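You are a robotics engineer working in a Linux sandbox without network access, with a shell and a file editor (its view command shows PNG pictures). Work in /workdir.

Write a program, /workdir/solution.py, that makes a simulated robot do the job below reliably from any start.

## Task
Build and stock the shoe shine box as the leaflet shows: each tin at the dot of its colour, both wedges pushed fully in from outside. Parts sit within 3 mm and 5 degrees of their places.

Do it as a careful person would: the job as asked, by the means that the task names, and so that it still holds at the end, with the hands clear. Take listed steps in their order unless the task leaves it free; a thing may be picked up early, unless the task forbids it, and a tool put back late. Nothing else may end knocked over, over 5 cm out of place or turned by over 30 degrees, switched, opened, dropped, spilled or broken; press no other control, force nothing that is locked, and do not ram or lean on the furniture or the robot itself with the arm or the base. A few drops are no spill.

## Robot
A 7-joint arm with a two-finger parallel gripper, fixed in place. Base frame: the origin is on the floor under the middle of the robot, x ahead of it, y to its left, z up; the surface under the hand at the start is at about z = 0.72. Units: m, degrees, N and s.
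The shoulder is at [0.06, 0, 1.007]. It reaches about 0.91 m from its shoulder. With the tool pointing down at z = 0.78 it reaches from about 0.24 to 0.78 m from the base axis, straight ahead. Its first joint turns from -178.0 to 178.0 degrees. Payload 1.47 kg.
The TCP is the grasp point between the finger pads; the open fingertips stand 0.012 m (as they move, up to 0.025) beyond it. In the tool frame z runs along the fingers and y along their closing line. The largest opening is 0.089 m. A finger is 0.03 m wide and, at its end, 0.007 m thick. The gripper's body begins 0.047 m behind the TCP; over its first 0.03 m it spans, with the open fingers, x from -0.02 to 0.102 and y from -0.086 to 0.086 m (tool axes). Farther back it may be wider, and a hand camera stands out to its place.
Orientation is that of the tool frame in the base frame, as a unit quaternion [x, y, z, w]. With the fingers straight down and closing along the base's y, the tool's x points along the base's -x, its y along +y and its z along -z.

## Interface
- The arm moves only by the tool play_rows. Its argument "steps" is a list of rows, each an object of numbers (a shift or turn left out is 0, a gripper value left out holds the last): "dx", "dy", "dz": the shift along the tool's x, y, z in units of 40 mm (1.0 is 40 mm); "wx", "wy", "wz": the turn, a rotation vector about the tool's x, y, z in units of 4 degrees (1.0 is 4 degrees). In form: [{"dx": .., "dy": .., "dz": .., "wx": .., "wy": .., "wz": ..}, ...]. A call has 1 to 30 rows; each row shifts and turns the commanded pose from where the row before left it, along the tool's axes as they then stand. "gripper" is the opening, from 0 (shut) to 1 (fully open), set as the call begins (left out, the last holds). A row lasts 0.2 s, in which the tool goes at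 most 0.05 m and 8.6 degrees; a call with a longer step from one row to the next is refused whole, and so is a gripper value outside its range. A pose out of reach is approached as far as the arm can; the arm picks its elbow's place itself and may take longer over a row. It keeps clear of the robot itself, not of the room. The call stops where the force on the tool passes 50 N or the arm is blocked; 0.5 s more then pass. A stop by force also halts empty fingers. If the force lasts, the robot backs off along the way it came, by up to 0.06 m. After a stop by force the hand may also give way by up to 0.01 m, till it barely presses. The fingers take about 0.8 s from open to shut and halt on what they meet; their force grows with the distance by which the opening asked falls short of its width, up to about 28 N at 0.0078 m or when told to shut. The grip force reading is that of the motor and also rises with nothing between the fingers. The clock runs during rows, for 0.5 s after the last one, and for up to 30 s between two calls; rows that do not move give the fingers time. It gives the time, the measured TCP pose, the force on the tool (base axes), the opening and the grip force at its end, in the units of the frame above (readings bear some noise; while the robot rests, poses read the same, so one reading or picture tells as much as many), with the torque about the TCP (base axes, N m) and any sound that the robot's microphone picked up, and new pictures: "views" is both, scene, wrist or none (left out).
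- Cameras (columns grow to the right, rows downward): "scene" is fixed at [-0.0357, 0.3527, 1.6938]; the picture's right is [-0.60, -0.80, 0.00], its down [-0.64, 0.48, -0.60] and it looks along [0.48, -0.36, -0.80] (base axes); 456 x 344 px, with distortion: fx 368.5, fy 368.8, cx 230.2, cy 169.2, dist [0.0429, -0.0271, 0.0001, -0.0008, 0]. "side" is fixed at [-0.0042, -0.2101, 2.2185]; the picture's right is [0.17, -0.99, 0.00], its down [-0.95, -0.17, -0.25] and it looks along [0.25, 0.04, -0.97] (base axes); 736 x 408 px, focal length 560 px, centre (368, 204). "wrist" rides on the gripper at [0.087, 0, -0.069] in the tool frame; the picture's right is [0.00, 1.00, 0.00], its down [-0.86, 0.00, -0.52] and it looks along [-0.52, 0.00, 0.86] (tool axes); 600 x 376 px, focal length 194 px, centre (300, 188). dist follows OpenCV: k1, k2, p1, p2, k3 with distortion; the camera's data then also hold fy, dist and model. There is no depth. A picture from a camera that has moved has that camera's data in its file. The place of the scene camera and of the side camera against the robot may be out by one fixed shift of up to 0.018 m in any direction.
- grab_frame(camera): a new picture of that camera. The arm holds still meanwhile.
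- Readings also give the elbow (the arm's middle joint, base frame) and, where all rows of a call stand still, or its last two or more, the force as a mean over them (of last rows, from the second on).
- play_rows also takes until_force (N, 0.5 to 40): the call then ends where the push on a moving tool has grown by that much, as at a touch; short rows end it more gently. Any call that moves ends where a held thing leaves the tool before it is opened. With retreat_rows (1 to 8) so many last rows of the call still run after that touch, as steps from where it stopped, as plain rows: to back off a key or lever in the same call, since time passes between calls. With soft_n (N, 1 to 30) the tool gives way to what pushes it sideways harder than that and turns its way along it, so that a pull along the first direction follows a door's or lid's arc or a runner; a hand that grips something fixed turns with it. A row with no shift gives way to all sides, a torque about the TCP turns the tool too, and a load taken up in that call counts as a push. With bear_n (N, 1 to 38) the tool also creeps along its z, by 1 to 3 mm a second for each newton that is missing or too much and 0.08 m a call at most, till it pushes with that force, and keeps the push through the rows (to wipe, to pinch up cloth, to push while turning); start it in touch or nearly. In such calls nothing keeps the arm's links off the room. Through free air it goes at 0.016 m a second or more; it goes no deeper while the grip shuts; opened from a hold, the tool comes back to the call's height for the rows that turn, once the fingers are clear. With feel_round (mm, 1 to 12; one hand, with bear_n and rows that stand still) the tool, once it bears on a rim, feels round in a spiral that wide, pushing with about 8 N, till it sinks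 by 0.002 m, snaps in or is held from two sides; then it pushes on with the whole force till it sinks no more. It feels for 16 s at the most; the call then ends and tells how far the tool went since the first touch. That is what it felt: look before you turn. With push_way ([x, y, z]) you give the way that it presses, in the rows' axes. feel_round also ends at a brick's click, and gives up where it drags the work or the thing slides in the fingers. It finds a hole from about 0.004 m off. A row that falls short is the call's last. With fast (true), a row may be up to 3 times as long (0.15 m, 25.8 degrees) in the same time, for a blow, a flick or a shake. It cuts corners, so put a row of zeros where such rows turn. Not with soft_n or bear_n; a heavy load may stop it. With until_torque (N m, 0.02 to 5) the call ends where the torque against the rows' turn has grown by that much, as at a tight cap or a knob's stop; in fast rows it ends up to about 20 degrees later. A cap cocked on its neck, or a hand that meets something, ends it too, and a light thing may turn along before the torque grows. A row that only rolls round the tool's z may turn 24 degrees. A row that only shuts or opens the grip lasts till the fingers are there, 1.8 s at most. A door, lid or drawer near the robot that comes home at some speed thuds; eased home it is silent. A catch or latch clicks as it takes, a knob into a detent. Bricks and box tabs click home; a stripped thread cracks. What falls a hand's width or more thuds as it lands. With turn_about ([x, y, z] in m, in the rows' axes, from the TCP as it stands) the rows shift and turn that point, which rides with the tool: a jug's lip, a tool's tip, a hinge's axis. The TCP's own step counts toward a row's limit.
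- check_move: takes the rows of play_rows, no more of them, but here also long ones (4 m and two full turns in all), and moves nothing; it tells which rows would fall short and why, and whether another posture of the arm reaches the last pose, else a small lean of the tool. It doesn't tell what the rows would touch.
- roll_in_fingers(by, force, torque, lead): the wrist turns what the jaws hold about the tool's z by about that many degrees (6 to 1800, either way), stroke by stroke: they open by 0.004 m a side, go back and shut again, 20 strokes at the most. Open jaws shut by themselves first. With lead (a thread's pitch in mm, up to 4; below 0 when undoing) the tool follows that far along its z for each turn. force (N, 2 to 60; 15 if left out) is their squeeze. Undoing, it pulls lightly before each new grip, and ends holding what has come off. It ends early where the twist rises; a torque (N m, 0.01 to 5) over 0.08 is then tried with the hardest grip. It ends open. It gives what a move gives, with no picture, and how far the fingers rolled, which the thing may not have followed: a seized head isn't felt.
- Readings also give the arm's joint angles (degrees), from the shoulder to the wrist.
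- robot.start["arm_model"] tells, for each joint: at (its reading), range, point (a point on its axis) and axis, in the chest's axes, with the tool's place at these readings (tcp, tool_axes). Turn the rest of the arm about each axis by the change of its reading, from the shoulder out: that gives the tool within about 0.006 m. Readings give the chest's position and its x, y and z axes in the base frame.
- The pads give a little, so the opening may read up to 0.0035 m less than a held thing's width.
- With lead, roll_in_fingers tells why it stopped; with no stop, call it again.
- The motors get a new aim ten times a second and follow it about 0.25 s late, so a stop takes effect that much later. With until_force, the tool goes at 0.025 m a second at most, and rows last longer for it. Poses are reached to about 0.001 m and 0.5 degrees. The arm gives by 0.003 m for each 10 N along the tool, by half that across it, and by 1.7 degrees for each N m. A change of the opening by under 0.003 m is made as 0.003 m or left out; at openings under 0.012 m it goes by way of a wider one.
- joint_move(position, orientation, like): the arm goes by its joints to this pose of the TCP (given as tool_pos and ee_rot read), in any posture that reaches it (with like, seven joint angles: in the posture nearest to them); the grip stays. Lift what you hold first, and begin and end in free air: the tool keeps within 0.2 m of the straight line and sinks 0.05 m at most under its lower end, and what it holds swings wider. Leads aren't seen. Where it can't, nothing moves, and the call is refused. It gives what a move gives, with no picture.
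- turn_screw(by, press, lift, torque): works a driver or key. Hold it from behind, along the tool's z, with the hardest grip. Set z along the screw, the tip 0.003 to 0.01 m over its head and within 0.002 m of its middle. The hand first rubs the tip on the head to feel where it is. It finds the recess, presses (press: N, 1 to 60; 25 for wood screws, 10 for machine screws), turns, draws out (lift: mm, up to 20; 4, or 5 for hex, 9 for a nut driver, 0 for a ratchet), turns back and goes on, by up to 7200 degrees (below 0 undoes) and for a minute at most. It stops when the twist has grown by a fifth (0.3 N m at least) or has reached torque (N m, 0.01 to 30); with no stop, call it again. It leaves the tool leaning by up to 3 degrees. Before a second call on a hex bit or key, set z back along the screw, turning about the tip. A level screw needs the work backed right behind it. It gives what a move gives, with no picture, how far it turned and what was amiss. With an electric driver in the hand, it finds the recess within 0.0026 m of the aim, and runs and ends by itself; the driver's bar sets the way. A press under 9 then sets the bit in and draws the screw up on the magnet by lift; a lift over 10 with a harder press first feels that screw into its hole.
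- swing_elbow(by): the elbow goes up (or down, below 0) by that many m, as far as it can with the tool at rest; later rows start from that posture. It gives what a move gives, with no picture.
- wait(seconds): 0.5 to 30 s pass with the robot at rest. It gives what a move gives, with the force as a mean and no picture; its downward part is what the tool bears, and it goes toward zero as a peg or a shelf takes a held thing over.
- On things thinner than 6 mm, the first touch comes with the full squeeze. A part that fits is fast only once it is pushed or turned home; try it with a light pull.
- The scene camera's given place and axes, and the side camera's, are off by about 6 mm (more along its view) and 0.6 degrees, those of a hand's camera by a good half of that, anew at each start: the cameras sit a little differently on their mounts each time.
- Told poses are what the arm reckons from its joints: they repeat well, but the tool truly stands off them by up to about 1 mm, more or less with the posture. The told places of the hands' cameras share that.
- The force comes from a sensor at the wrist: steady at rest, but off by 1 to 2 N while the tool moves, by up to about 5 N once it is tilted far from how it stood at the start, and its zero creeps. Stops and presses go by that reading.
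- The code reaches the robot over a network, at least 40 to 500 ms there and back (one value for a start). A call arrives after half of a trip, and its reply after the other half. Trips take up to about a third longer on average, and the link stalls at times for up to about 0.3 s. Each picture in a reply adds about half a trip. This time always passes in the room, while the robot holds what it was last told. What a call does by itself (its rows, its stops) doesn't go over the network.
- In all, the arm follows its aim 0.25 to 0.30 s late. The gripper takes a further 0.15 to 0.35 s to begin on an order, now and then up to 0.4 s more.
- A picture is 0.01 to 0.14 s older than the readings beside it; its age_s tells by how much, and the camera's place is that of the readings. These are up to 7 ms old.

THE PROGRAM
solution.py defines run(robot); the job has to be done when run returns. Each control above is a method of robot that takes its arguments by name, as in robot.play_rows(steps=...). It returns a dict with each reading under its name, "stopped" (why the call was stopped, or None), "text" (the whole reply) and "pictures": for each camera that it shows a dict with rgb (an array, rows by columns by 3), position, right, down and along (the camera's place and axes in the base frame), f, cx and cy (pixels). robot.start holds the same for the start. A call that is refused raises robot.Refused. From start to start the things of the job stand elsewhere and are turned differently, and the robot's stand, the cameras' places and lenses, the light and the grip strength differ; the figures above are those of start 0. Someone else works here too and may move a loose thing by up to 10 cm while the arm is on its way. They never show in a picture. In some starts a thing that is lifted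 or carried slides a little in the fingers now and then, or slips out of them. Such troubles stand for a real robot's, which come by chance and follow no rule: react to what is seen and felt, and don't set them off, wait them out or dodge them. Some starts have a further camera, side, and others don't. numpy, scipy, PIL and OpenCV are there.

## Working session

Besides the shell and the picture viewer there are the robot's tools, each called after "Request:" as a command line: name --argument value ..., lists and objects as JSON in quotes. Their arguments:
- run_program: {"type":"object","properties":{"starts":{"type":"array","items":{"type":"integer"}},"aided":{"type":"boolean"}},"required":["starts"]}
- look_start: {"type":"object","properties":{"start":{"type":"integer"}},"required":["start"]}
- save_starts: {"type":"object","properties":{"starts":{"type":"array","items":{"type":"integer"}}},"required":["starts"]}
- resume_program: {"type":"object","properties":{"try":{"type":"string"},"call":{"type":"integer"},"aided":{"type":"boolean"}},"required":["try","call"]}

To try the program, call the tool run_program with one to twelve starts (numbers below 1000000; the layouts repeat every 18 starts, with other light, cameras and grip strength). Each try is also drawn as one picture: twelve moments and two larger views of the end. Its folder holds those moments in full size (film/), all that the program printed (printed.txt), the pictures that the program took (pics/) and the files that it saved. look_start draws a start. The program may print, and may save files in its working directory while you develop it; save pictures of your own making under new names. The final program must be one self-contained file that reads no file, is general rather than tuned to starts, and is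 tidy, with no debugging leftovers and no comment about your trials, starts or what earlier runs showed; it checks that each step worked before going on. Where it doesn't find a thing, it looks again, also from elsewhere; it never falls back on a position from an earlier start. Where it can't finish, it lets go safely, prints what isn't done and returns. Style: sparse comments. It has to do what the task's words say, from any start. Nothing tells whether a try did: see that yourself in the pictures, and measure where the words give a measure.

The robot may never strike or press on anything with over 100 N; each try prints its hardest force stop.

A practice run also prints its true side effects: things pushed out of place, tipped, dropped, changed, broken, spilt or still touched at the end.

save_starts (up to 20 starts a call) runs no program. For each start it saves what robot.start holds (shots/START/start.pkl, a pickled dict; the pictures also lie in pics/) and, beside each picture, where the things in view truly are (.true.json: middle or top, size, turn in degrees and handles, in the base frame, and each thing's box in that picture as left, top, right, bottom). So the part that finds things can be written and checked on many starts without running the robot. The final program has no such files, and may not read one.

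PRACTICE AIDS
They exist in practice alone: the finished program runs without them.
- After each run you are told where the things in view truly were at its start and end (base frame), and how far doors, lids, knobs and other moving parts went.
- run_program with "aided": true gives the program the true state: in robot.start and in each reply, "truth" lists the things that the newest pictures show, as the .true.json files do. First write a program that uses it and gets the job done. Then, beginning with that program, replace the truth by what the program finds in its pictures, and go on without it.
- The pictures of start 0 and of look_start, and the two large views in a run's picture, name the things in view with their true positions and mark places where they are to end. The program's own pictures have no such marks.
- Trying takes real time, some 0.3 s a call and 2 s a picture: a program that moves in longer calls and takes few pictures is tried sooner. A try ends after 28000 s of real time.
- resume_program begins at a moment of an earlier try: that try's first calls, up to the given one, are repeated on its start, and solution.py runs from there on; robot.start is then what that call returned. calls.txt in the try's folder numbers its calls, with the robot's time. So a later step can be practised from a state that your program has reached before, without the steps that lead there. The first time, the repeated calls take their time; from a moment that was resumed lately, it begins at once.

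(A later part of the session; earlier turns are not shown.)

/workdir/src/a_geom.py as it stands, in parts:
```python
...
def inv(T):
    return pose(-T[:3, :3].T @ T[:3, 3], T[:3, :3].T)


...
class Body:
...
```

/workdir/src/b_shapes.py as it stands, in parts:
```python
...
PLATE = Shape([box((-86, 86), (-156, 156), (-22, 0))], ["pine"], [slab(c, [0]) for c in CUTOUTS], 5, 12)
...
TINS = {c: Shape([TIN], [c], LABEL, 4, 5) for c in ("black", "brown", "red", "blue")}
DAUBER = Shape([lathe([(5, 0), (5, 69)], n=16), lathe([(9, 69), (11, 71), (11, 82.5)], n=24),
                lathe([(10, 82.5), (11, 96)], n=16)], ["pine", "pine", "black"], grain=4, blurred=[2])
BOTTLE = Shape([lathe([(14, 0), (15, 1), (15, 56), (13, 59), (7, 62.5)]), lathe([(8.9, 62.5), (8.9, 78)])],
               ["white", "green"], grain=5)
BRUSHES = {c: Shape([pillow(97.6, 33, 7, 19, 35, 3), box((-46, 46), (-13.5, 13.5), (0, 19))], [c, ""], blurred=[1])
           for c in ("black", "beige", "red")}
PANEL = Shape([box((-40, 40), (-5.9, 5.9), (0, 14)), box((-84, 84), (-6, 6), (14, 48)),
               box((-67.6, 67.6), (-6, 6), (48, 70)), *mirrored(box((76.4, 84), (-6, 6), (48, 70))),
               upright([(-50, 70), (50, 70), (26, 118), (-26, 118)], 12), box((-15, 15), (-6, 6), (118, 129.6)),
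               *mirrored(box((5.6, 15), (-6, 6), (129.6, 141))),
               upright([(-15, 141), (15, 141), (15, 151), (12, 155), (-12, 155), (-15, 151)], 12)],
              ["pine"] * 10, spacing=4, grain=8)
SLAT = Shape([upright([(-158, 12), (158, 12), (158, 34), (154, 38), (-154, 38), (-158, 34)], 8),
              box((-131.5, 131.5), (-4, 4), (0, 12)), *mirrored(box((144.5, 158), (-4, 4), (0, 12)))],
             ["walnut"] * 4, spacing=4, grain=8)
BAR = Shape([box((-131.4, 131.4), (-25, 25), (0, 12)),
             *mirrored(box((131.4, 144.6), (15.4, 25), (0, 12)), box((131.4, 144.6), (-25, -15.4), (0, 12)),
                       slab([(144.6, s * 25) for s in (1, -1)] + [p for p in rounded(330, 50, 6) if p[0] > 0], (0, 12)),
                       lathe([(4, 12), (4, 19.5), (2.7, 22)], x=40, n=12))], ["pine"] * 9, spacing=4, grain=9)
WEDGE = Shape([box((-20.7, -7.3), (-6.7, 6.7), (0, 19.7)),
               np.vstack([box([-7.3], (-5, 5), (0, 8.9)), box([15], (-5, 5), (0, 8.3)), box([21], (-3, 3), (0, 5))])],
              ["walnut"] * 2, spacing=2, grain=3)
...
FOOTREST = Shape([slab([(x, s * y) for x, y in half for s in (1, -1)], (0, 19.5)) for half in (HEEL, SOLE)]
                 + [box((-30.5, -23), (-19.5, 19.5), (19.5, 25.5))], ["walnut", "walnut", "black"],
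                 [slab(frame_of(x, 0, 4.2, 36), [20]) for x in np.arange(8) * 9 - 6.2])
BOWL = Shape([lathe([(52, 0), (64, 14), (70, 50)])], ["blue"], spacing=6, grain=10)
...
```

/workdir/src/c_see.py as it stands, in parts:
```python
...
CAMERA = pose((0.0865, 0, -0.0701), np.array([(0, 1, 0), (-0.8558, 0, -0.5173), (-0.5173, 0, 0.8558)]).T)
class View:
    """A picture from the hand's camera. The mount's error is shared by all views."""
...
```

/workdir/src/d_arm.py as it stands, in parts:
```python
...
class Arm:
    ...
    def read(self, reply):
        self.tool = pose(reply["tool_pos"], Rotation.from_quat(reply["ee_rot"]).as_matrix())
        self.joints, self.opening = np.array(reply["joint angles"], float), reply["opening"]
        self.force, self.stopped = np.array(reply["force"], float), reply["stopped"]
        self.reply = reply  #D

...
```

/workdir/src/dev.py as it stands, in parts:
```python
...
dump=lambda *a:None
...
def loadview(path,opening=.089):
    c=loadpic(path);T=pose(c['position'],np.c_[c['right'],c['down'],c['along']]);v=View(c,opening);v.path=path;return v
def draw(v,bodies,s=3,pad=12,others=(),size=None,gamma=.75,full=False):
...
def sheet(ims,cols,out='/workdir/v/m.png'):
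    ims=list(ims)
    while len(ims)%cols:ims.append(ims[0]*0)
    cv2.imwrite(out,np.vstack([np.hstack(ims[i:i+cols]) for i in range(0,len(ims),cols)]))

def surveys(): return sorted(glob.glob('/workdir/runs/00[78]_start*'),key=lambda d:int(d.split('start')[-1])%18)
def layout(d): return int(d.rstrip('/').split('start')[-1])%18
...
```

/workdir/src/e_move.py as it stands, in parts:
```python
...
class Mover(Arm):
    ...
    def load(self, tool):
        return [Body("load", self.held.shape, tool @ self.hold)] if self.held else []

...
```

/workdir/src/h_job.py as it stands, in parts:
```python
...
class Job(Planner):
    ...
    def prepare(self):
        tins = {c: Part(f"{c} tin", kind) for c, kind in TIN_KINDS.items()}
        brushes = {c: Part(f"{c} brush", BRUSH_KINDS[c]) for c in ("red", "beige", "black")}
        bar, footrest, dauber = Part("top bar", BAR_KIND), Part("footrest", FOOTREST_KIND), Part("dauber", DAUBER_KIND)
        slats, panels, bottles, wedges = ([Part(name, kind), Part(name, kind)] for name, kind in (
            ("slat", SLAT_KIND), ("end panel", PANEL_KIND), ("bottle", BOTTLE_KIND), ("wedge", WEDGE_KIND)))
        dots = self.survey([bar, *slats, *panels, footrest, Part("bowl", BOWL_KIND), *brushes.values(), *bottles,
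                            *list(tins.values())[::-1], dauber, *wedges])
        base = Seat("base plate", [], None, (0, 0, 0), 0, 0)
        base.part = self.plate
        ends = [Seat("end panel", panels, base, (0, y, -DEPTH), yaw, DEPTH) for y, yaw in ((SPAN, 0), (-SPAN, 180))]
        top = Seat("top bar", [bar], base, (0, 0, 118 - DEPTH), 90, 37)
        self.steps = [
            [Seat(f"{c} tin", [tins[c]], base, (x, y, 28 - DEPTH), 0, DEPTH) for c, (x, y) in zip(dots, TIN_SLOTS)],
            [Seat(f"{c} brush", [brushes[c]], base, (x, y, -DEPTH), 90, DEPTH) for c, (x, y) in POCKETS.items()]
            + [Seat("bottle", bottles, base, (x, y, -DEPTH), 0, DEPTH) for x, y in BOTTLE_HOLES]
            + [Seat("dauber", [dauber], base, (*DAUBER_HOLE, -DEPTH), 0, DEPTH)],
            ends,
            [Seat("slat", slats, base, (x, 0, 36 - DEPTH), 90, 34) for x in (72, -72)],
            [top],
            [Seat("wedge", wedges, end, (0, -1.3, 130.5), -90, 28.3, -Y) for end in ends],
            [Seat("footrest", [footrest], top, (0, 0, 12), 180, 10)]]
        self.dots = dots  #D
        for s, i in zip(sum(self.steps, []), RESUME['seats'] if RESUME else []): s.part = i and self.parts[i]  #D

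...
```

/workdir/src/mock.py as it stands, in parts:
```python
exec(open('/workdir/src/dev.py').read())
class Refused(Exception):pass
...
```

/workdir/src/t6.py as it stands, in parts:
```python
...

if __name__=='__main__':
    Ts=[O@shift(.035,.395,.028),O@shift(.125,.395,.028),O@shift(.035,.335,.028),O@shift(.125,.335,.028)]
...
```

Request:
run_program --starts '[37,39,40,41,42,43,50,52]'

```text
start 37: the program ran to its end; ended at 966 s after 505 calls; force stops 0; side effects: none; picture: runs/014_start37/film.png
truly, at the start (base frame, m): pine end panel middle [0.272, 0.541, 0.807], turned -45.0 degrees; dark side slat middle [0.254, 0.439, 0.748], turned 45.0 degrees; dark wedge middle [0.104, 0.344, 0.739], turned 1.0 degrees; black buffing brush middle [0.544, -0.031, 0.746], turned 156.0 degrees; white cream bottle middle [0.71, 0.181, 0.768], turned -170.0 degrees; pine end panel middle [0.64, 0.173, 0.807], turned -45.0 degrees; dark side slat middle [0.537, 0.156, 0.748], turned 45.0 degrees; dark wedge middle [0.384, 0.134, 0.739], turned -50.0 degrees; beige buffing brush middle [0.636, -0.117, 0.745], turned -83.0 degrees; white cream bottle middle [0.774, -0.011, 0.734], turned 177.0 degrees; black polish tin middle [0.184, 0.559, 0.757], turned -120.0 degrees; brown polish tin middle [0.247, 0.622, 0.757], turned -120.0 degrees; red polish tin middle [0.141, 0.601, 0.757], turned -120.0 degrees; blue polish tin middle [0.205, 0.665, 0.757], turned -120.0 degrees; round polish dauber middle [0.739, 0.131, 0.777], turned -45.0 degrees; pine top bar middle [0.496, 0.398, 0.748], turned -45.0 degrees
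truly, at the end (base frame, m): pine end panel middle [0.295, 0.391, 0.815], turned -45.0 degrees; dark side slat middle [0.254, 0.439, 0.748], turned 45.0 degrees; dark wedge middle [0.104, 0.344, 0.739], turned 1.0 degrees; black buffing brush middle [0.315, 0.324, 0.762], turned -45.0 degrees; white cream bottle middle [0.457, 0.28, 0.776], turned -109.0 degrees; pine end panel middle [0.64, 0.173, 0.807], turned -45.0 degrees; dark side slat middle [0.537, 0.156, 0.748], turned 45.0 degrees; dark wedge middle [0.384, 0.134, 0.739], turned -50.0 degrees; beige buffing brush middle [0.394, 0.245, 0.754], turned -45.0 degrees; white cream bottle middle [0.49, 0.248, 0.776], turned -43.0 degrees; black polish tin middle [0.342, 0.391, 0.765], turned -108.0 degrees; brown polish tin middle [0.369, 0.365, 0.765], turned -108.0 degrees; red polish tin middle [0.395, 0.339, 0.765], turned -108.0 degrees; blue polish tin middle [0.421, 0.313, 0.765], turned -108.0 degrees; round polish dauber middle [0.487, 0.199, 0.758], turned -55.0 degrees; pine top bar middle [0.496, 0.398, 0.748], turned -45.0 degrees
Trying again: the beige brush slipped out of the fingers.
Trying again: the hand met something on its way.
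Trying again: the hand met something on its way.
Trying again: the hand met something on its way.
Trying again: the hand met something on its way.
Trying again: the hand met something on its way.
Trying again: the hand met something on its way.
Trying again: the hand met something on its way.
Trying again: the hand met something on its way.
Stopped: the end panel could not be fitted.

start 39: the program ran to its end; ended at 0 s after 0 calls; force stops 0; side effects: none; picture: runs/014_start39/film.png
truly, at the start (base frame, m): pine end panel middle [0.307, 0.506, 0.807], turned -45.0 degrees; dark side slat middle [0.29, 0.403, 0.748], turned 45.0 degrees; dark wedge middle [0.125, 0.318, 0.739], turned 89.0 degrees; black buffing brush middle [0.64, -0.123, 0.746], turned -94.0 degrees; white cream bottle middle [0.529, 0.0, 0.768], turned 62.0 degrees; pine end panel middle [0.675, 0.138, 0.807], turned -45.0 degrees; dark side slat middle [0.573, 0.12, 0.748], turned 45.0 degrees; dark wedge middle [0.404, 0.101, 0.739], turned 47.0 degrees; beige buffing brush middle [0.721, -0.014, 0.746], turned 22.0 degrees; white cream bottle middle [0.574, 0.038, 0.768], turned 32.0 degrees; black polish tin middle [0.219, 0.523, 0.757], turned -121.0 degrees; brown polish tin middle [0.283, 0.587, 0.757], turned -121.0 degrees; red polish tin middle [0.177, 0.566, 0.757], turned -121.0 degrees; blue polish tin middle [0.24, 0.629, 0.757], turned -121.0 degrees; round polish dauber middle [0.774, 0.096, 0.777], turned -45.0 degrees; pine top bar middle [0.532, 0.362, 0.748], turned -45.0 degrees
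truly, at the end (base frame, m): pine end panel middle [0.307, 0.506, 0.807], turned -45.0 degrees; dark side slat middle [0.29, 0.403, 0.748], turned 45.0 degrees; dark wedge middle [0.125, 0.318, 0.739], turned 89.0 degrees; black buffing brush middle [0.64, -0.123, 0.746], turned -94.0 degrees; white cream bottle middle [0.529, 0.0, 0.768], turned 62.0 degrees; pine end panel middle [0.675, 0.138, 0.807], turned -45.0 degrees; dark side slat middle [0.573, 0.12, 0.748], turned 45.0 degrees; dark wedge middle [0.404, 0.101, 0.739], turned 47.0 degrees; beige buffing brush middle [0.721, -0.014, 0.746], turned 22.0 degrees; white cream bottle middle [0.574, 0.038, 0.768], turned 32.0 degrees; black polish tin middle [0.219, 0.523, 0.757], turned -121.0 degrees; brown polish tin middle [0.283, 0.587, 0.757], turned -121.0 degrees; red polish tin middle [0.177, 0.566, 0.757], turned -121.0 degrees; blue polish tin middle [0.24, 0.629, 0.757], turned -121.0 degrees; round polish dauber middle [0.774, 0.096, 0.777], turned -45.0 degrees; pine top bar middle [0.532, 0.362, 0.748], turned -45.0 degrees
Stopped: there is no free way.

start 40: the program ran to its end; ended at 387 s after 242 calls; force stops 0; side effects: none; picture: runs/014_start40/film.png
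truly, at the start (base frame, m): pine end panel middle [0.272, 0.612, 0.807], turned -45.0 degrees; dark side slat middle [0.254, 0.509, 0.748], turned 45.0 degrees; dark wedge middle [0.112, 0.516, 0.739], turned 64.0 degrees; black buffing brush middle [0.564, 0.015, 0.746], turned -112.0 degrees; white cream bottle middle [0.646, 0.122, 0.768], turned -37.0 degrees; pine end panel middle [0.64, 0.244, 0.807], turned -45.0 degrees; dark side slat middle [0.537, 0.226, 0.748], turned 45.0 degrees; dark wedge middle [0.563, 0.163, 0.739], turned 111.0 degrees; beige buffing brush middle [0.729, 0.077, 0.746], turned 174.0 degrees; white cream bottle middle [0.693, 0.232, 0.768], turned -46.0 degrees; black polish tin middle [0.184, 0.629, 0.757], turned -129.0 degrees; brown polish tin middle [0.247, 0.693, 0.757], turned -129.0 degrees; red polish tin middle [0.141, 0.672, 0.757], turned -129.0 degrees; blue polish tin middle [0.205, 0.735, 0.757], turned -129.0 degrees; round polish dauber middle [0.739, 0.202, 0.777], turned -45.0 degrees; pine top bar middle [0.496, 0.468, 0.748], turned -45.0 degrees
truly, at the end (base frame, m): pine end panel middle [0.272, 0.612, 0.807], turned -45.0 degrees; dark side slat middle [0.254, 0.509, 0.748], turned 45.0 degrees; dark wedge middle [0.112, 0.516, 0.739], turned 64.0 degrees; black buffing brush middle [0.315, 0.392, 0.762], turned -45.0 degrees; white cream bottle middle [0.646, 0.122, 0.768], turned -37.0 degrees; pine end panel middle [0.64, 0.244, 0.807], turned -45.0 degrees; dark side slat middle [0.537, 0.226, 0.748], turned 45.0 degrees; dark wedge middle [0.563, 0.163, 0.739], turned 111.0 degrees; beige buffing brush middle [0.394, 0.315, 0.754], turned 135.0 degrees; white cream bottle middle [0.693,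 0.23, 0.768], turned -46.0 degrees; black polish tin middle [0.342, 0.461, 0.765], turned -94.0 degrees; brown polish tin middle [0.368, 0.435, 0.765], turned -135.0 degrees; red polish tin middle [0.395, 0.409, 0.765], turned 44.0 degrees; blue polish tin middle [0.421, 0.383, 0.765], turned -135.0 degrees; round polish dauber middle [0.739, 0.202, 0.777], turned -45.0 degrees; pine top bar middle [0.496, 0.468, 0.748], turned -45.0 degrees
Trying again: there is no free way.
Trying again: there is no free way.
Trying again: there is no free way.
Trying again: there is no free way.
Trying again: there is no free way.
Trying again: there is no free way.
Trying again: there is no free way.
Trying again: there is no free way.
Trying again: there is no free way.
Trying again: there is no free way.
Trying again: there is no free way.
Trying again: there is no free way.
Trying again: there is no free way.
Stopped: the bottle could not be fitted.

start 41: the program ran to its end; ended at 550 s after 359 calls; force stops 0; side effects: none; picture: runs/014_start41/film.png
truly, at the start (base frame, m): pine end panel middle [0.525, 0.09, 0.807], turned -90.0 degrees; dark side slat middle [0.44, 0.03, 0.748], turned 0.0 degrees; dark wedge middle [0.269, 0.129, 0.739], turned 66.0 degrees; black buffing brush middle [0.474, -0.522, 0.746], turned 110.0 degrees; white cream bottle middle [0.361, -0.671, 0.753], turned -66.0 degrees; pine end panel middle [0.525, -0.43, 0.807], turned -90.0 degrees; dark side slat middle [0.44, -0.37, 0.748], turned 0.0 degrees; dark wedge middle [0.319, -0.454, 0.739], turned -77.0 degrees; beige buffing brush middle [0.377, -0.503, 0.746], turned 97.0 degrees; white cream bottle middle [0.314, -0.29, 0.768], turned -148.0 degrees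; black polish tin middle [0.475, 0.165, 0.757], turned -167.0 degrees; brown polish tin middle [0.565, 0.165, 0.757], turned -167.0 degrees; red polish tin middle [0.475, 0.225, 0.757], turned -167.0 degrees; blue polish tin middle [0.565, 0.225, 0.757], turned -167.0 degrees; round polish dauber middle [0.565, -0.53, 0.777], turned -90.0 degrees; pine top bar middle [0.582, -0.17, 0.748], turned -90.0 degrees
truly, at the end (base frame, m): pine end panel middle [0.435, -0.032, 0.815], turned -90.0 degrees; dark side slat middle [0.363, -0.171, 0.792], turned -90.0 degrees; dark wedge middle [0.269, 0.129, 0.739], turned 66.0 degrees; black buffing brush middle [0.401, -0.102, 0.762], turned 90.0 degrees; white cream bottle middle [0.472, -0.272, 0.776], turned 62.0 degrees; pine end panel middle [0.435, -0.308, 0.815], turned -90.0 degrees; dark side slat middle [0.508, -0.17, 0.792], turned -90.0 degrees; dark wedge middle [0.319, -0.454, 0.739], turned -77.0 degrees; beige buffing brush middle [0.402, -0.206, 0.754], turned 90.0 degrees; white cream bottle middle [0.472, -0.225, 0.776], turned -135.0 degrees; black polish tin middle [0.469, -0.066, 0.765], turned -180.0 degrees; brown polish tin middle [0.469, -0.104, 0.765], turned -3.0 degrees; red polish tin middle [0.469, -0.14, 0.765], turned -180.0 degrees; blue polish tin middle [0.469, -0.177, 0.765], turned -180.0 degrees; round polish dauber middle [0.406, -0.279, 0.785], turned -150.0 degrees; pine top bar middle [0.582, -0.17, 0.748], turned -90.0 degrees
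Trying again: no grip gets the top bar to its place.
Trying again: no grip gets the top bar to its place.
Trying again: no grip gets the top bar to its place.
Trying again: no grip gets the top bar to its place.
Trying again: no grip gets the top bar to its place.
Trying again: no grip gets the top bar to its place.
Trying again: no grip gets the top bar to its place.
Stopped: the top bar could not be fitted.

start 42: the program ran to its end; ended at 848 s after 478 calls; force stops 0; side effects: none; picture: runs/014_start42/film.png
truly, at the start (base frame, m): pine end panel middle [0.343, 0.541, 0.807], turned -45.0 degrees; dark side slat middle [0.325, 0.439, 0.748], turned 45.0 degrees; dark wedge middle [0.295, 0.309, 0.739], turned -44.0 degrees; black buffing brush middle [0.673, -0.09, 0.746], turned 180.0 degrees; white cream bottle middle [0.607, -0.027, 0.768], turned 33.0 degrees; pine end panel middle [0.711, 0.174, 0.807], turned -45.0 degrees; dark side slat middle [0.608, 0.156, 0.748], turned 45.0 degrees; dark wedge middle [0.747, 0.13, 0.739], turned -107.0 degrees; beige buffing brush middle [0.693, 0.007, 0.746], turned -41.0 degrees; white cream bottle middle [0.808, 0.01, 0.768], turned -21.0 degrees; black polish tin middle [0.254, 0.559, 0.757], turned -129.0 degrees; brown polish tin middle [0.318, 0.622, 0.757], turned -129.0 degrees; red polish tin middle [0.212, 0.601, 0.757], turned -129.0 degrees; blue polish tin middle [0.276, 0.665, 0.757], turned -129.0 degrees; round polish dauber middle [0.81, 0.131, 0.777], turned -45.0 degrees; pine top bar middle [0.567, 0.398, 0.748], turned -45.0 degrees
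truly, at the end (base frame, m): pine end panel middle [0.366, 0.391, 0.815], turned -45.0 degrees; dark side slat middle [0.412, 0.242, 0.792], turned -45.0 degrees; dark wedge middle [0.295, 0.309, 0.739], turned -44.0 degrees; black buffing brush middle [0.388, 0.319, 0.754], turned 135.0 degrees; white cream bottle middle [0.528, 0.28, 0.776], turned 63.0 degrees; pine end panel middle [0.561, 0.196, 0.815], turned -45.0 degrees; dark side slat middle [0.514, 0.344, 0.792], turned -45.0 degrees; dark wedge middle [0.565, 0.192, 0.878], turned -45.0 degrees; beige buffing brush middle [0.465, 0.245, 0.754], turned -45.0 degrees; white cream bottle middle [0.561, 0.247, 0.776], turned -52.0 degrees; black polish tin middle [0.414, 0.391, 0.765], turned -135.0 degrees; brown polish tin middle [0.44, 0.364, 0.765], turned 45.0 degrees; red polish tin middle [0.466, 0.338, 0.765], turned -135.0 degrees; blue polish tin middle [0.492, 0.312, 0.765], turned -135.0 degrees; round polish dauber middle [0.519, 0.196, 0.785], turned -91.0 degrees; pine top bar middle [0.463, 0.293, 0.867], turned -45.0 degrees
Trying again: no grip gets the wedge to its place.
Trying again: the wedge does not go in.
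Trying again: no grip gets the wedge to its place.
Trying again: no grip gets the wedge to its place.
Trying again: no grip gets the wedge to its place.
Trying again: no grip gets the wedge to its place.
Trying again: no grip gets the wedge to its place.
Trying again: no grip gets the wedge to its place.
Stopped: the wedge could not be fitted.

start 43: the program ran to its end; ended at 641 s after 419 calls; force stops 0; side effects: none; picture: runs/014_start43/film.png
truly, at the start (base frame, m): pine end panel middle [0.307, 0.647, 0.807], turned -45.0 degrees; dark side slat middle [0.29, 0.545, 0.748], turned 45.0 degrees; dark wedge middle [0.195, 0.508, 0.739], turned -150.0 degrees; black buffing brush middle [0.663, -0.006, 0.746], turned -55.0 degrees; white cream bottle middle [0.592, 0.103, 0.768], turned -47.0 degrees; pine end panel middle [0.675, 0.28, 0.807], turned -45.0 degrees; dark side slat middle [0.573, 0.262, 0.748], turned 45.0 degrees; dark wedge middle [0.39, 0.268, 0.739], turned -46.0 degrees; beige buffing brush middle [0.672, 0.198, 0.746], turned -122.0 degrees; white cream bottle middle [0.775, 0.143, 0.768], turned -91.0 degrees; black polish tin middle [0.219, 0.665, 0.757], turned -128.0 degrees; brown polish tin middle [0.283, 0.728, 0.757], turned -128.0 degrees; red polish tin middle [0.176, 0.707, 0.757], turned -128.0 degrees; blue polish tin middle [0.24, 0.771, 0.757], turned -128.0 degrees; round polish dauber middle [0.774, 0.237, 0.777], turned -45.0 degrees; pine top bar middle [0.532, 0.504, 0.748], turned -45.0 degrees
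truly, at the end (base frame, m): pine end panel middle [0.33, 0.497, 0.815], turned -45.0 degrees; dark side slat middle [0.377, 0.349, 0.792], turned 135.0 degrees; dark wedge middle [0.195, 0.508, 0.739], turned -150.0 degrees; black buffing brush middle [0.351, 0.428, 0.762], turned 135.0 degrees; white cream bottle middle [0.526, 0.353, 0.776], turned -93.0 degrees; pine end panel middle [0.525, 0.302, 0.815], turned -45.0 degrees; dark side slat middle [0.478, 0.451, 0.792], turned 135.0 degrees; dark wedge middle [0.607, 0.135, 0.739], turned 14.0 degrees; beige buffing brush middle [0.429, 0.35, 0.754], turned 135.0 degrees; white cream bottle middle [0.492, 0.387, 0.776], turned -15.0 degrees; black polish tin middle [0.378, 0.498, 0.765], turned 45.0 degrees; brown polish tin middle [0.404, 0.471, 0.765], turned 45.0 degrees; red polish tin middle [0.429, 0.444, 0.765], turned -135.0 degrees; blue polish tin middle [0.456, 0.419, 0.765], turned -135.0 degrees; round polish dauber middle [0.484, 0.302, 0.785], turned -75.0 degrees; pine top bar middle [0.531, 0.504, 0.748], turned -45.0 degrees
Trying again: the bottle slipped out of the fingers.
Trying again: the top bar slipped out of the fingers.
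Trying again: no grip gets the top bar to its place.
Trying again: no grip gets the top bar to its place.
Trying again: no grip gets the top bar to its place.
Trying again: no grip gets the top bar to its place.
Trying again: no grip gets the top bar to its place.
Trying again: no grip gets the top bar to its place.
Trying again: no grip gets the top bar to its place.
Stopped: the top bar could not be fitted.

start 50: the program ran to its end; ended at 1087 s after 641 calls; force stops 0; side effects: none; picture: runs/014_start50/film.png
truly, at the start (base frame, m): pine end panel middle [0.525, 0.29, 0.807], turned -90.0 degrees; dark side slat middle [0.44, 0.23, 0.748], turned 0.0 degrees; dark wedge middle [0.312, 0.268, 0.739], turned -169.0 degrees; black buffing brush middle [0.311, -0.427, 0.746], turned 63.0 degrees; white cream bottle middle [0.407, -0.222, 0.768], turned 104.0 degrees; pine end panel middle [0.525, -0.23, 0.807], turned -90.0 degrees; dark side slat middle [0.44, -0.17, 0.748], turned 0.0 degrees; dark wedge middle [0.31, -0.094, 0.739], turned 86.0 degrees; beige buffing brush middle [0.448, -0.32, 0.746], turned 134.0 degrees; white cream bottle middle [0.574, -0.391, 0.768], turned -8.0 degrees; black polish tin middle [0.475, 0.365, 0.757], turned -174.0 degrees; brown polish tin middle [0.565, 0.365, 0.757], turned -174.0 degrees; red polish tin middle [0.475, 0.425, 0.757], turned -174.0 degrees; blue polish tin middle [0.565, 0.425, 0.757], turned -174.0 degrees; round polish dauber middle [0.565, -0.33, 0.777], turned -90.0 degrees; pine top bar middle [0.582, 0.03, 0.748], turned -90.0 degrees
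truly, at the end (base frame, m): pine end panel middle [0.435, 0.167, 0.815], turned -90.0 degrees; dark side slat middle [0.363, 0.03, 0.792], turned -90.0 degrees; dark wedge middle [0.435, 0.167, 0.878], turned 90.0 degrees; black buffing brush middle [0.401, 0.104, 0.762], turned -90.0 degrees; white cream bottle middle [0.471, -0.025, 0.776], turned 134.0 degrees; pine end panel middle [0.436, -0.108, 0.815], turned -90.0 degrees; dark side slat middle [0.507, 0.03, 0.792], turned 90.0 degrees; dark wedge middle [0.436, -0.107, 0.878], turned -90.0 degrees; beige buffing brush middle [0.401, -0.006, 0.754], turned 90.0 degrees; white cream bottle middle [0.472, -0.072, 0.776], turned -36.0 degrees; black polish tin middle [0.469, 0.134, 0.765], turned -179.0 degrees; brown polish tin middle [0.469, 0.097, 0.765], turned -179.0 degrees; red polish tin middle [0.469, 0.06, 0.765], turned -179.0 degrees; blue polish tin middle [0.469, 0.023, 0.765], turned -179.0 degrees; round polish dauber middle [0.405, -0.079, 0.785], turned -75.0 degrees; pine top bar middle [0.435, 0.03, 0.867], turned -90.0 degrees
Trying again: the wedge does not go in.
Trying again: the wedge does not go in.
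Trying again: the wedge does not go in.
Trying again: the wedge does not go in.

start 52: the program ran to its end; ended at 1162 s after 621 calls; force stops 0; side effects: none; picture: runs/014_start52/film.png
truly, at the start (base frame, m): pine end panel middle [0.475, 0.34, 0.807], turned -90.0 degrees; dark side slat middle [0.39, 0.28, 0.748], turned 0.0 degrees; dark wedge middle [0.24, 0.219, 0.739], turned 161.0 degrees; black buffing brush middle [0.259, -0.41, 0.739], turned 170.0 degrees; white cream bottle middle [0.404, -0.41, 0.735], turned 150.0 degrees; pine end panel middle [0.475, -0.18, 0.807], turned -90.0 degrees; dark side slat middle [0.39, -0.12, 0.748], turned 0.0 degrees; dark wedge middle [0.477, -0.222, 0.739], turned 133.0 degrees; beige buffing brush middle [0.279, -0.273, 0.746], turned 105.0 degrees; white cream bottle middle [0.537, -0.42, 0.734], turned 179.0 degrees; black polish tin middle [0.425, 0.415, 0.757], turned -161.0 degrees; brown polish tin middle [0.515, 0.415, 0.757], turned -161.0 degrees; red polish tin middle [0.425, 0.475, 0.757], turned -161.0 degrees; blue polish tin middle [0.515, 0.475, 0.757], turned -161.0 degrees; round polish dauber middle [0.515, -0.28, 0.777], turned -90.0 degrees; pine top bar middle [0.521, 0.09, 0.748], turned 86.0 degrees
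truly, at the end (base frame, m): pine end panel middle [0.385, 0.218, 0.815], turned -90.0 degrees; dark side slat middle [0.313, 0.08, 0.792], turned -90.0 degrees; dark wedge middle [0.254, 0.298, 0.739], turned 144.0 degrees; black buffing brush middle [0.35, 0.153, 0.754], turned -90.0 degrees; white cream bottle middle [0.421, 0.025, 0.776], turned 83.0 degrees; pine end panel middle [0.386, -0.058, 0.815], turned -90.0 degrees; dark side slat middle [0.457, 0.08, 0.792], turned 90.0 degrees; dark wedge middle [0.477, -0.222, 0.739], turned 133.0 degrees; beige buffing brush middle [0.351, 0.043, 0.754], turned -90.0 degrees; white cream bottle middle [0.421, -0.021, 0.776], turned 1.0 degrees; black polish tin middle [0.418, 0.184, 0.765], turned -180.0 degrees; brown polish tin middle [0.418, 0.147, 0.765], turned -180.0 degrees; red polish tin middle [0.419, 0.111, 0.765], turned -180.0 degrees; blue polish tin middle [0.419, 0.073, 0.765], turned -179.0 degrees; round polish dauber middle [0.355, -0.029, 0.785], turned -60.0 degrees; pine top bar middle [0.386, 0.08, 0.867], turned 90.0 degrees
Trying again: the slat slipped out of the fingers.
Trying again: the hand met something on its way.
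Trying again: the wedge is not where it was.
Trying again: the wedge is not where it was.
Trying again: the wedge does not go in.
Trying again: the wedge does not go in.
Trying again: no grip gets the wedge to its place.
Trying again: no grip gets the wedge to its place.
Trying again: no grip gets the wedge to its place.
Trying again: no grip gets the wedge to its place.
Stopped: the wedge could not be fitted.
```

```bash
cd /workdir; for s in 37 40 41 43 50 42 52; do echo "== $s"; grep calibrated runs/014_start$s/log.txt; awk '/^take black brush/{p=1} p{print} /^state/{if(p)exit}' runs/014_start$s/log.txt | cut -c1-200 | grep -v 'confirm\|anchor\|state'; done
```

```text
== 37
calibrated True -1.449726479857416 (392.9 293.5 751.1 -0.1 0.0 44.9) (-0.2 -0.3 -0.1 -0.5 -0.1 -0.1)
take black brush grip (-0.0 0.0 42.5 0.0 180.0 0.0) tilt 4 t 263.6
  gauge 0.54 (-0.0 -0.1 -0.0 -0.0 -0.0 0.0) 0.75 (-3.7 -0.1 1.2 -0.0 0.6 -0.0) 4.6 SLID
  gauge 0.66 (-0.1 0.1 -0.1 0.0 -0.0 -0.0) 0.7 (0.2 0.1 -0.4 0.0 -0.5 0.0) 0.3 
  insert (0.5 -0.1 17.7 -0.1 -0.1 -0.1) (0.0 -0.2 13.4 -0.1 -0.1 -0.1)  (0.9 0.8 2.7 0.0 -0.0 -0.1)  
  seated 0.66 (1.9 0.1 -1.2 -0.1 -0.4 0.9)
== 40
calibrated True -2.9858481934472714 (391.8 363.7 750.5 -0.1 0.0 45.2) (-5.3 0.2 -3.6 0.1 0.3 0.2)
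take black brush grip (-0.0 0.0 42.5 0.0 180.0 0.0) tilt 0 t 224.7
  gauge 0.59 (-0.0 0.0 -0.0 0.0 -0.0 -0.0) 0.77 (-1.1 0.0 0.4 0.0 1.1 0.0) 1.6 
  gauge 0.57 (0.0 0.1 0.0 0.0 0.0 -0.0) 0.74 (-1.3 -0.0 1.1 -0.0 -0.3 -0.0) 0.9 
  insert (0.3 -0.1 17.8 0.0 0.0 0.3) (-0.3 0.1 15.0 0.0 0.1 0.3)  (0.5 1.0 4.3 0.0 0.1 0.3)  
  seated 0.66 (1.1 1.2 -0.3 -0.2 -0.5 0.8)
== 41
calibrated True 1.43887309281443 (435.1 -170.1 751.1 0.0 -0.0 0.1) (-2.1 -0.2 1.0 0.4 -0.0 0.0)
take black brush grip (-0.0 0.0 42.5 0.0 180.0 0.0) tilt 0 t 231.4
  gauge 0.56 (-0.0 -0.1 -0.0 -0.0 -0.0 -0.0) 0.71 (-2.8 0.1 0.1 0.0 1.7 -0.0) 4.8 
  gauge 0.57 (0.0 -0.1 0.0 -0.0 0.0 0.0) 0.75 (-3.1 -0.0 0.8 -0.0 1.3 -0.0) 4.3 SLID
  insert (0.1 -0.7 17.9 -0.2 0.1 -0.0) (0.1 -0.6 13.8 -0.2 0.1 -0.0)  (1.3 -0.4 2.6 0.1 -0.2 0.0)  
  seated 0.6 (-1.6 0.0 -0.3 0.2 3.7 0.2)
== 43
calibrated True -1.7177503986712805 (427.5 399.1 751.1 -0.0 0.0 44.6) (-1.1 0.1 -1.7 -0.2 0.1 0.0)
take black brush grip (-0.0 0.0 42.5 180.0 -0.0 0.0) tilt 6 t 228.5
  gauge 0.56 (0.0 -0.3 0.1 -0.0 0.0 -0.0) 0.74 (-3.2 -0.2 1.5 -0.0 0.8 -0.0) 3.5 
  gauge 0.53 (-0.0 -0.0 -0.0 -0.0 -0.0 0.0) 0.74 (-2.8 0.0 0.5 0.0 0.8 -0.0) 4.0 
  insert (-0.2 -0.4 17.7 -0.1 0.0 -0.3) (0.3 -0.2 13.4 -0.2 -0.1 -0.3)  (-0.6 -1.2 3.5 -0.2 -0.1 -0.3)  
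  seated 0.64 (0.8 0.1 0.1 0.0 -0.9 0.2)
== 50
calibrated True 0.14132173200431808 (434.9 30.0 750.9 -0.0 -0.0 0.2) (2.3 0.9 2.3 -0.1 -0.1 -0.2)
take black brush grip (-0.0 0.0 42.5 0.0 180.0 0.0) tilt 10 t 245.4
  gauge 0.59 (0.0 0.0 -0.0 0.0 -0.0 0.0) 0.79 (-2.4 -0.1 0.6 -0.0 0.6 -0.0) 3.3 
  gauge 0.49 (-0.0 0.1 -0.1 0.0 -0.0 0.0) 0.74 (-2.4 -0.0 0.4 0.0 0.2 0.0) 3.4 
  insert (-0.7 0.3 18.1 -0.0 -0.1 -0.0) (0.0 -0.0 14.1 -0.0 -0.1 -0.0)  (0.4 0.9 3.2 0.1 0.2 -0.0)  
  seated 0.64 (0.9 1.2 -0.0 -0.2 -0.6 1.3)
== 42
calibrated True 0.6739843871156337 (464.1 292.4 750.7 0.1 -0.1 44.8) (-2.2 -2.2 -1.3 -0.0 0.0 0.0)
take black brush grip (-0.0 0.0 42.5 0.0 180.0 0.0) tilt 0 t 258.2
  gauge 0.57 (0.0 -0.1 0.0 -0.0 0.0 0.0) 0.63 (-1.1 -0.0 0.1 -0.0 0.9 0.0) 1.8 
  gauge 0.53 (-0.0 0.1 -0.1 0.0 -0.0 -0.0) 0.6 (-0.8 0.1 -0.1 -0.0 0.1 -0.0) 1.4 
  insert (-0.2 -0.1 17.0 -0.0 0.0 -0.2) (-0.7 -0.1 -0.2 -0.1 -0.1 -0.2)  (-0.2 -0.6 -0.9 -0.1 -0.3 -0.1) free 
  seated 0.85 (0.8 1.0 -0.7 -0.1 1.7 0.4)
== 52
calibrated True -7.766808244248247 (384.6 79.5 751.7 -0.2 0.2 -0.1) (3.5 0.3 -9.2 0.3 0.2 0.0)
take black brush grip (22.4 -19.3 17.5 -84.9 -35.2 35.2) tilt 47 t 262.9
  gauge 0.28 (-0.0 0.0 -0.0 0.0 0.0 -0.0) 0.68 (-0.0 -0.1 6.4 -0.0 1.1 -0.0) 7.1 SLID
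  put down (-0.8 0.1 -0.5 -0.0 0.2 -0.2)
  lies 0.76 (1.2 -3.3 -3.6 -3.6 -3.9 -1.2)
plan black brush [0, 1] 7.62 effort 0 2
take black brush grip (-2.5 0.0 46.4 166.3 -0.0 68.9) tilt 41 t 317.7
  gauge 0.54 (-0.1 -0.1 -0.0 -0.0 0.0 -0.0) 0.81 (-1.4 -0.2 -0.0 0.0 0.8 -0.0) 1.2 
  gauge 0.62 (-0.0 -0.1 -0.0 0.0 -0.0 -0.0) 0.93 (-1.3 -0.2 0.7 0.0 0.0 -0.0) 1.1 
  insert (0.7 0.2 18.1 -0.0 0.3 -0.2) (0.5 0.3 2.3 -0.0 0.3 -0.2)  (0.7 0.2 2.1 0.2 0.1 -0.0)  
  seated 0.97 (0.5 0.4 -0.0 -0.1 0.0 0.1)
```

```bash
cd /workdir; for s in 37 43 52; do echo "== $s"; grep -B5 -A9 'slipped' runs/014_start$s/log.txt | cut -c1-170 | grep -v '^state\|anchor'; done
```

```text
== 37
plan beige brush [0, 1] 3.02 effort 0 2
take beige brush grip (-0.0 0.0 42.5 0.0 180.0 0.0) tilt 8 t 304.9
  confirm 0.88 (1.7 0.0 -0.4 -0.1 0.7 -0.2)
  confirm 0.83 (0.6 -0.2 -0.2 0.2 0.9 0.1)
TROUBLE the beige brush slipped out of the fingers 330.4 170 the held thing left the tool; the commanded pose is now the measured one [-0.5  4.9  0.9]
sought beige brush 0.810943381761897 (28.1 -136.5 0.0 -2.6 -4.1 137.9)
plan beige brush [0, 1] 2.82 effort 0 2
take beige brush grip (-0.0 0.0 42.5 0.0 180.0 0.0) tilt 4 t 340.9
  confirm 0.76 (0.2 -0.5 -0.0 0.0 -0.7 -0.6)
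  confirm 0.74 (0.1 -0.1 -0.1 0.1 -0.5 -0.1)
  gauge 0.38 (-0.0 -0.2 -0.0 -0.0 -0.0 -0.0) 0.74 (-1.0 -0.2 -0.6 -0.0 -0.1 -0.0) 2.3 
  gauge 0.41 (-0.0 -0.0 -0.0 0.0 -0.0 0.0) 0.84 (-1.1 -0.1 -0.2 -0.0 -0.3 -0.0) 1.9 
== 43
plan bottle [0, 1] 2.02 effort 0 2
take bottle grip (-0.0 0.0 57.7 180.0 -0.0 0.0) tilt 0 t 301.0
  confirm 0.93 (0.0 -0.6 -0.0 -0.2 0.2 -0.1)
  confirm 0.91 (-0.0 0.1 -0.0 0.1 0.1 -0.1)
TROUBLE the bottle slipped out of the fingers 315.7 196 stopped in row 6: the held thing left the tool; the commanded pose is now the measured one [-0.8 -0.2 -0.2]
plan bottle [0, 1] 2.7 effort 0 2
take bottle grip (2.8 0.0 57.3 -0.0 -165.0 -0.0) tilt 16 t 317.9
  confirm 0.91 (-0.6 0.4 -0.1 -0.2 -0.5 -0.0)
  confirm 0.89 (0.3 -0.2 -0.0 -0.1 -0.2 -0.1)
  gauge 0.48 (0.1 -0.1 0.1 -0.0 -0.0 -0.0) 0.6 (-0.6 -0.1 1.0 -0.0 -0.3 -0.0) 1.0 
  gauge 0.48 (0.1 -0.1 0.1 -0.0 -0.1 -0.0) 0.58 (-0.4 -0.1 0.7 -0.0 -0.3 -0.0) 0.8 
--
aside top bar inf 2.152031941327762 3
take top bar grip (-0.0 0.0 28.1 180.0 -0.0 0.0) tilt 0 t 490.0
  confirm 0.85 (-0.2 -0.0 -0.2 0.0 0.2 0.1)
  confirm 0.83 (0.0 -0.3 -0.1 -0.1 -0.2 0.0)
TROUBLE the top bar slipped out of the fingers 507.5 328 stopped in row 5: the held thing left the tool; the commanded pose is now the measured one [-0.1 -0.3 -0.5]
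aside wedge inf 1.2872886011289104 36
take wedge grip (-14.0 0.0 32.0 0.0 180.0 0.0) tilt 1 t 509.6
  confirm 0.85 (-0.5 -0.9 0.0 0.2 -0.0 0.0)
  confirm 0.81 (-0.1 0.2 -0.0 -0.2 0.1 -0.1)
  gauge 0.79 (-0.0 -0.2 -0.0 0.0 0.0 0.0) 0.84 (-1.2 -0.1 1.2 0.0 -0.5 0.0) 0.4 
  put down (0.3 -0.6 -0.4 -0.1 0.0 -0.2)
  lies 0.85 (0.7 -0.8 -0.1 0.7 -1.3 -0.6)
plan slat [0, 1] 2.89 effort 0 2
== 52
  lies 0.88 (-0.9 1.2 -0.2 0.2 0.2 0.0)
plan slat [0, 1] 2.89 effort 0 2
take slat grip (56.0 0.0 45.8 180.0 -0.0 0.0) tilt 0 t 756.7
  confirm 0.94 (0.5 -0.7 -0.0 -0.3 -0.2 -0.1)
  confirm 0.88 (0.7 -0.1 -0.0 -0.3 -0.3 0.0)
TROUBLE the slat slipped out of the fingers 778.0 396 stopped in row 4: the held thing left the tool; the commanded pose is now the measured one [-0.1 -0.3 -0.3]
plan slat [0, 1] 2.98 effort 0 2
take slat grip (56.0 0.0 45.8 180.0 -0.0 0.0) tilt 0 t 780.6
  confirm 0.92 (-0.2 0.8 0.0 0.4 0.3 -0.1)
  confirm 0.89 (0.1 0.2 -0.0 0.1 0.1 0.0)
  gauge 0.59 (-0.0 -0.1 -0.0 -0.0 0.0 -0.0) 0.76 (0.6 -0.1 -1.4 -0.0 0.7 0.0) 0.9 
  gauge 0.62 (0.0 -0.0 0.0 -0.0 -0.0 0.0) 0.74 (1.7 0.0 0.4 -0.0 -1.1 0.1) 4.0 
```

```bash
cd /workdir; export OMP_NUM_THREADS=1 OPENBLAS_NUM_THREADS=1; cat > src/t11.py <<'E'
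# overlays of dumped gauge/seated cases: t11.py run name [tag]
exec(open('/workdir/src/dev.py').read())
SH={'top bar':BAR,'slat':SLAT,'end panel':PANEL,'footrest':FOOTREST,'bowl':BOWL,'bottle':BOTTLE,'dauber':DAUBER,'wedge':WEDGE,'base plate':PLATE}
SH.update({c+' tin':s for c,s in TINS.items()});SH.update({c+' brush':s for c,s in BRUSHES.items()})
def cases(run):
    d='/workdir/runs/'+run;f=open(d+'/dump.pkl','rb');pics={}
    for p in sorted(glob.glob(d+'/pics/*wrist.json')):pics[p[:-5]+'.png']=np.array(json.load(open(p))['position'])
    while True:
        try:tag,name,T,told,op,mount,pine,others=pickle.load(f)
        except EOFError:return
        p=min(pics,key=lambda k:np.linalg.norm(pics[k]-told[:3,3]));View.mount,View.pine=mount,pine
        v=loadview(p,op);v.told=told;v.hand.T=told@inv(CAMERA)
        yield tag,Body(name,SH[name],T),v,[Body(n,SH[n],t) for n,t in others]
if __name__=='__main__':
    ims=[]
    for run in sys.argv[1].split(','):
        for tag,b,v,o in cases(run):
            if b.name==sys.argv[2] and (len(sys.argv)<4 or tag==sys.argv[3]):
                im=draw(v,[b],others=o,size=(420,380),pad=25,gamma=.55);cv2.putText(im,run[-2:]+' '+tag+' '+v.path[-13:-10],(3,14),0,.5,(0,255,255),1);ims.append(im)
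    sheet(ims,3)
E
python src/t11.py 014_start37,014_start40,014_start42 "black brush"
```

```text
(no output)
```

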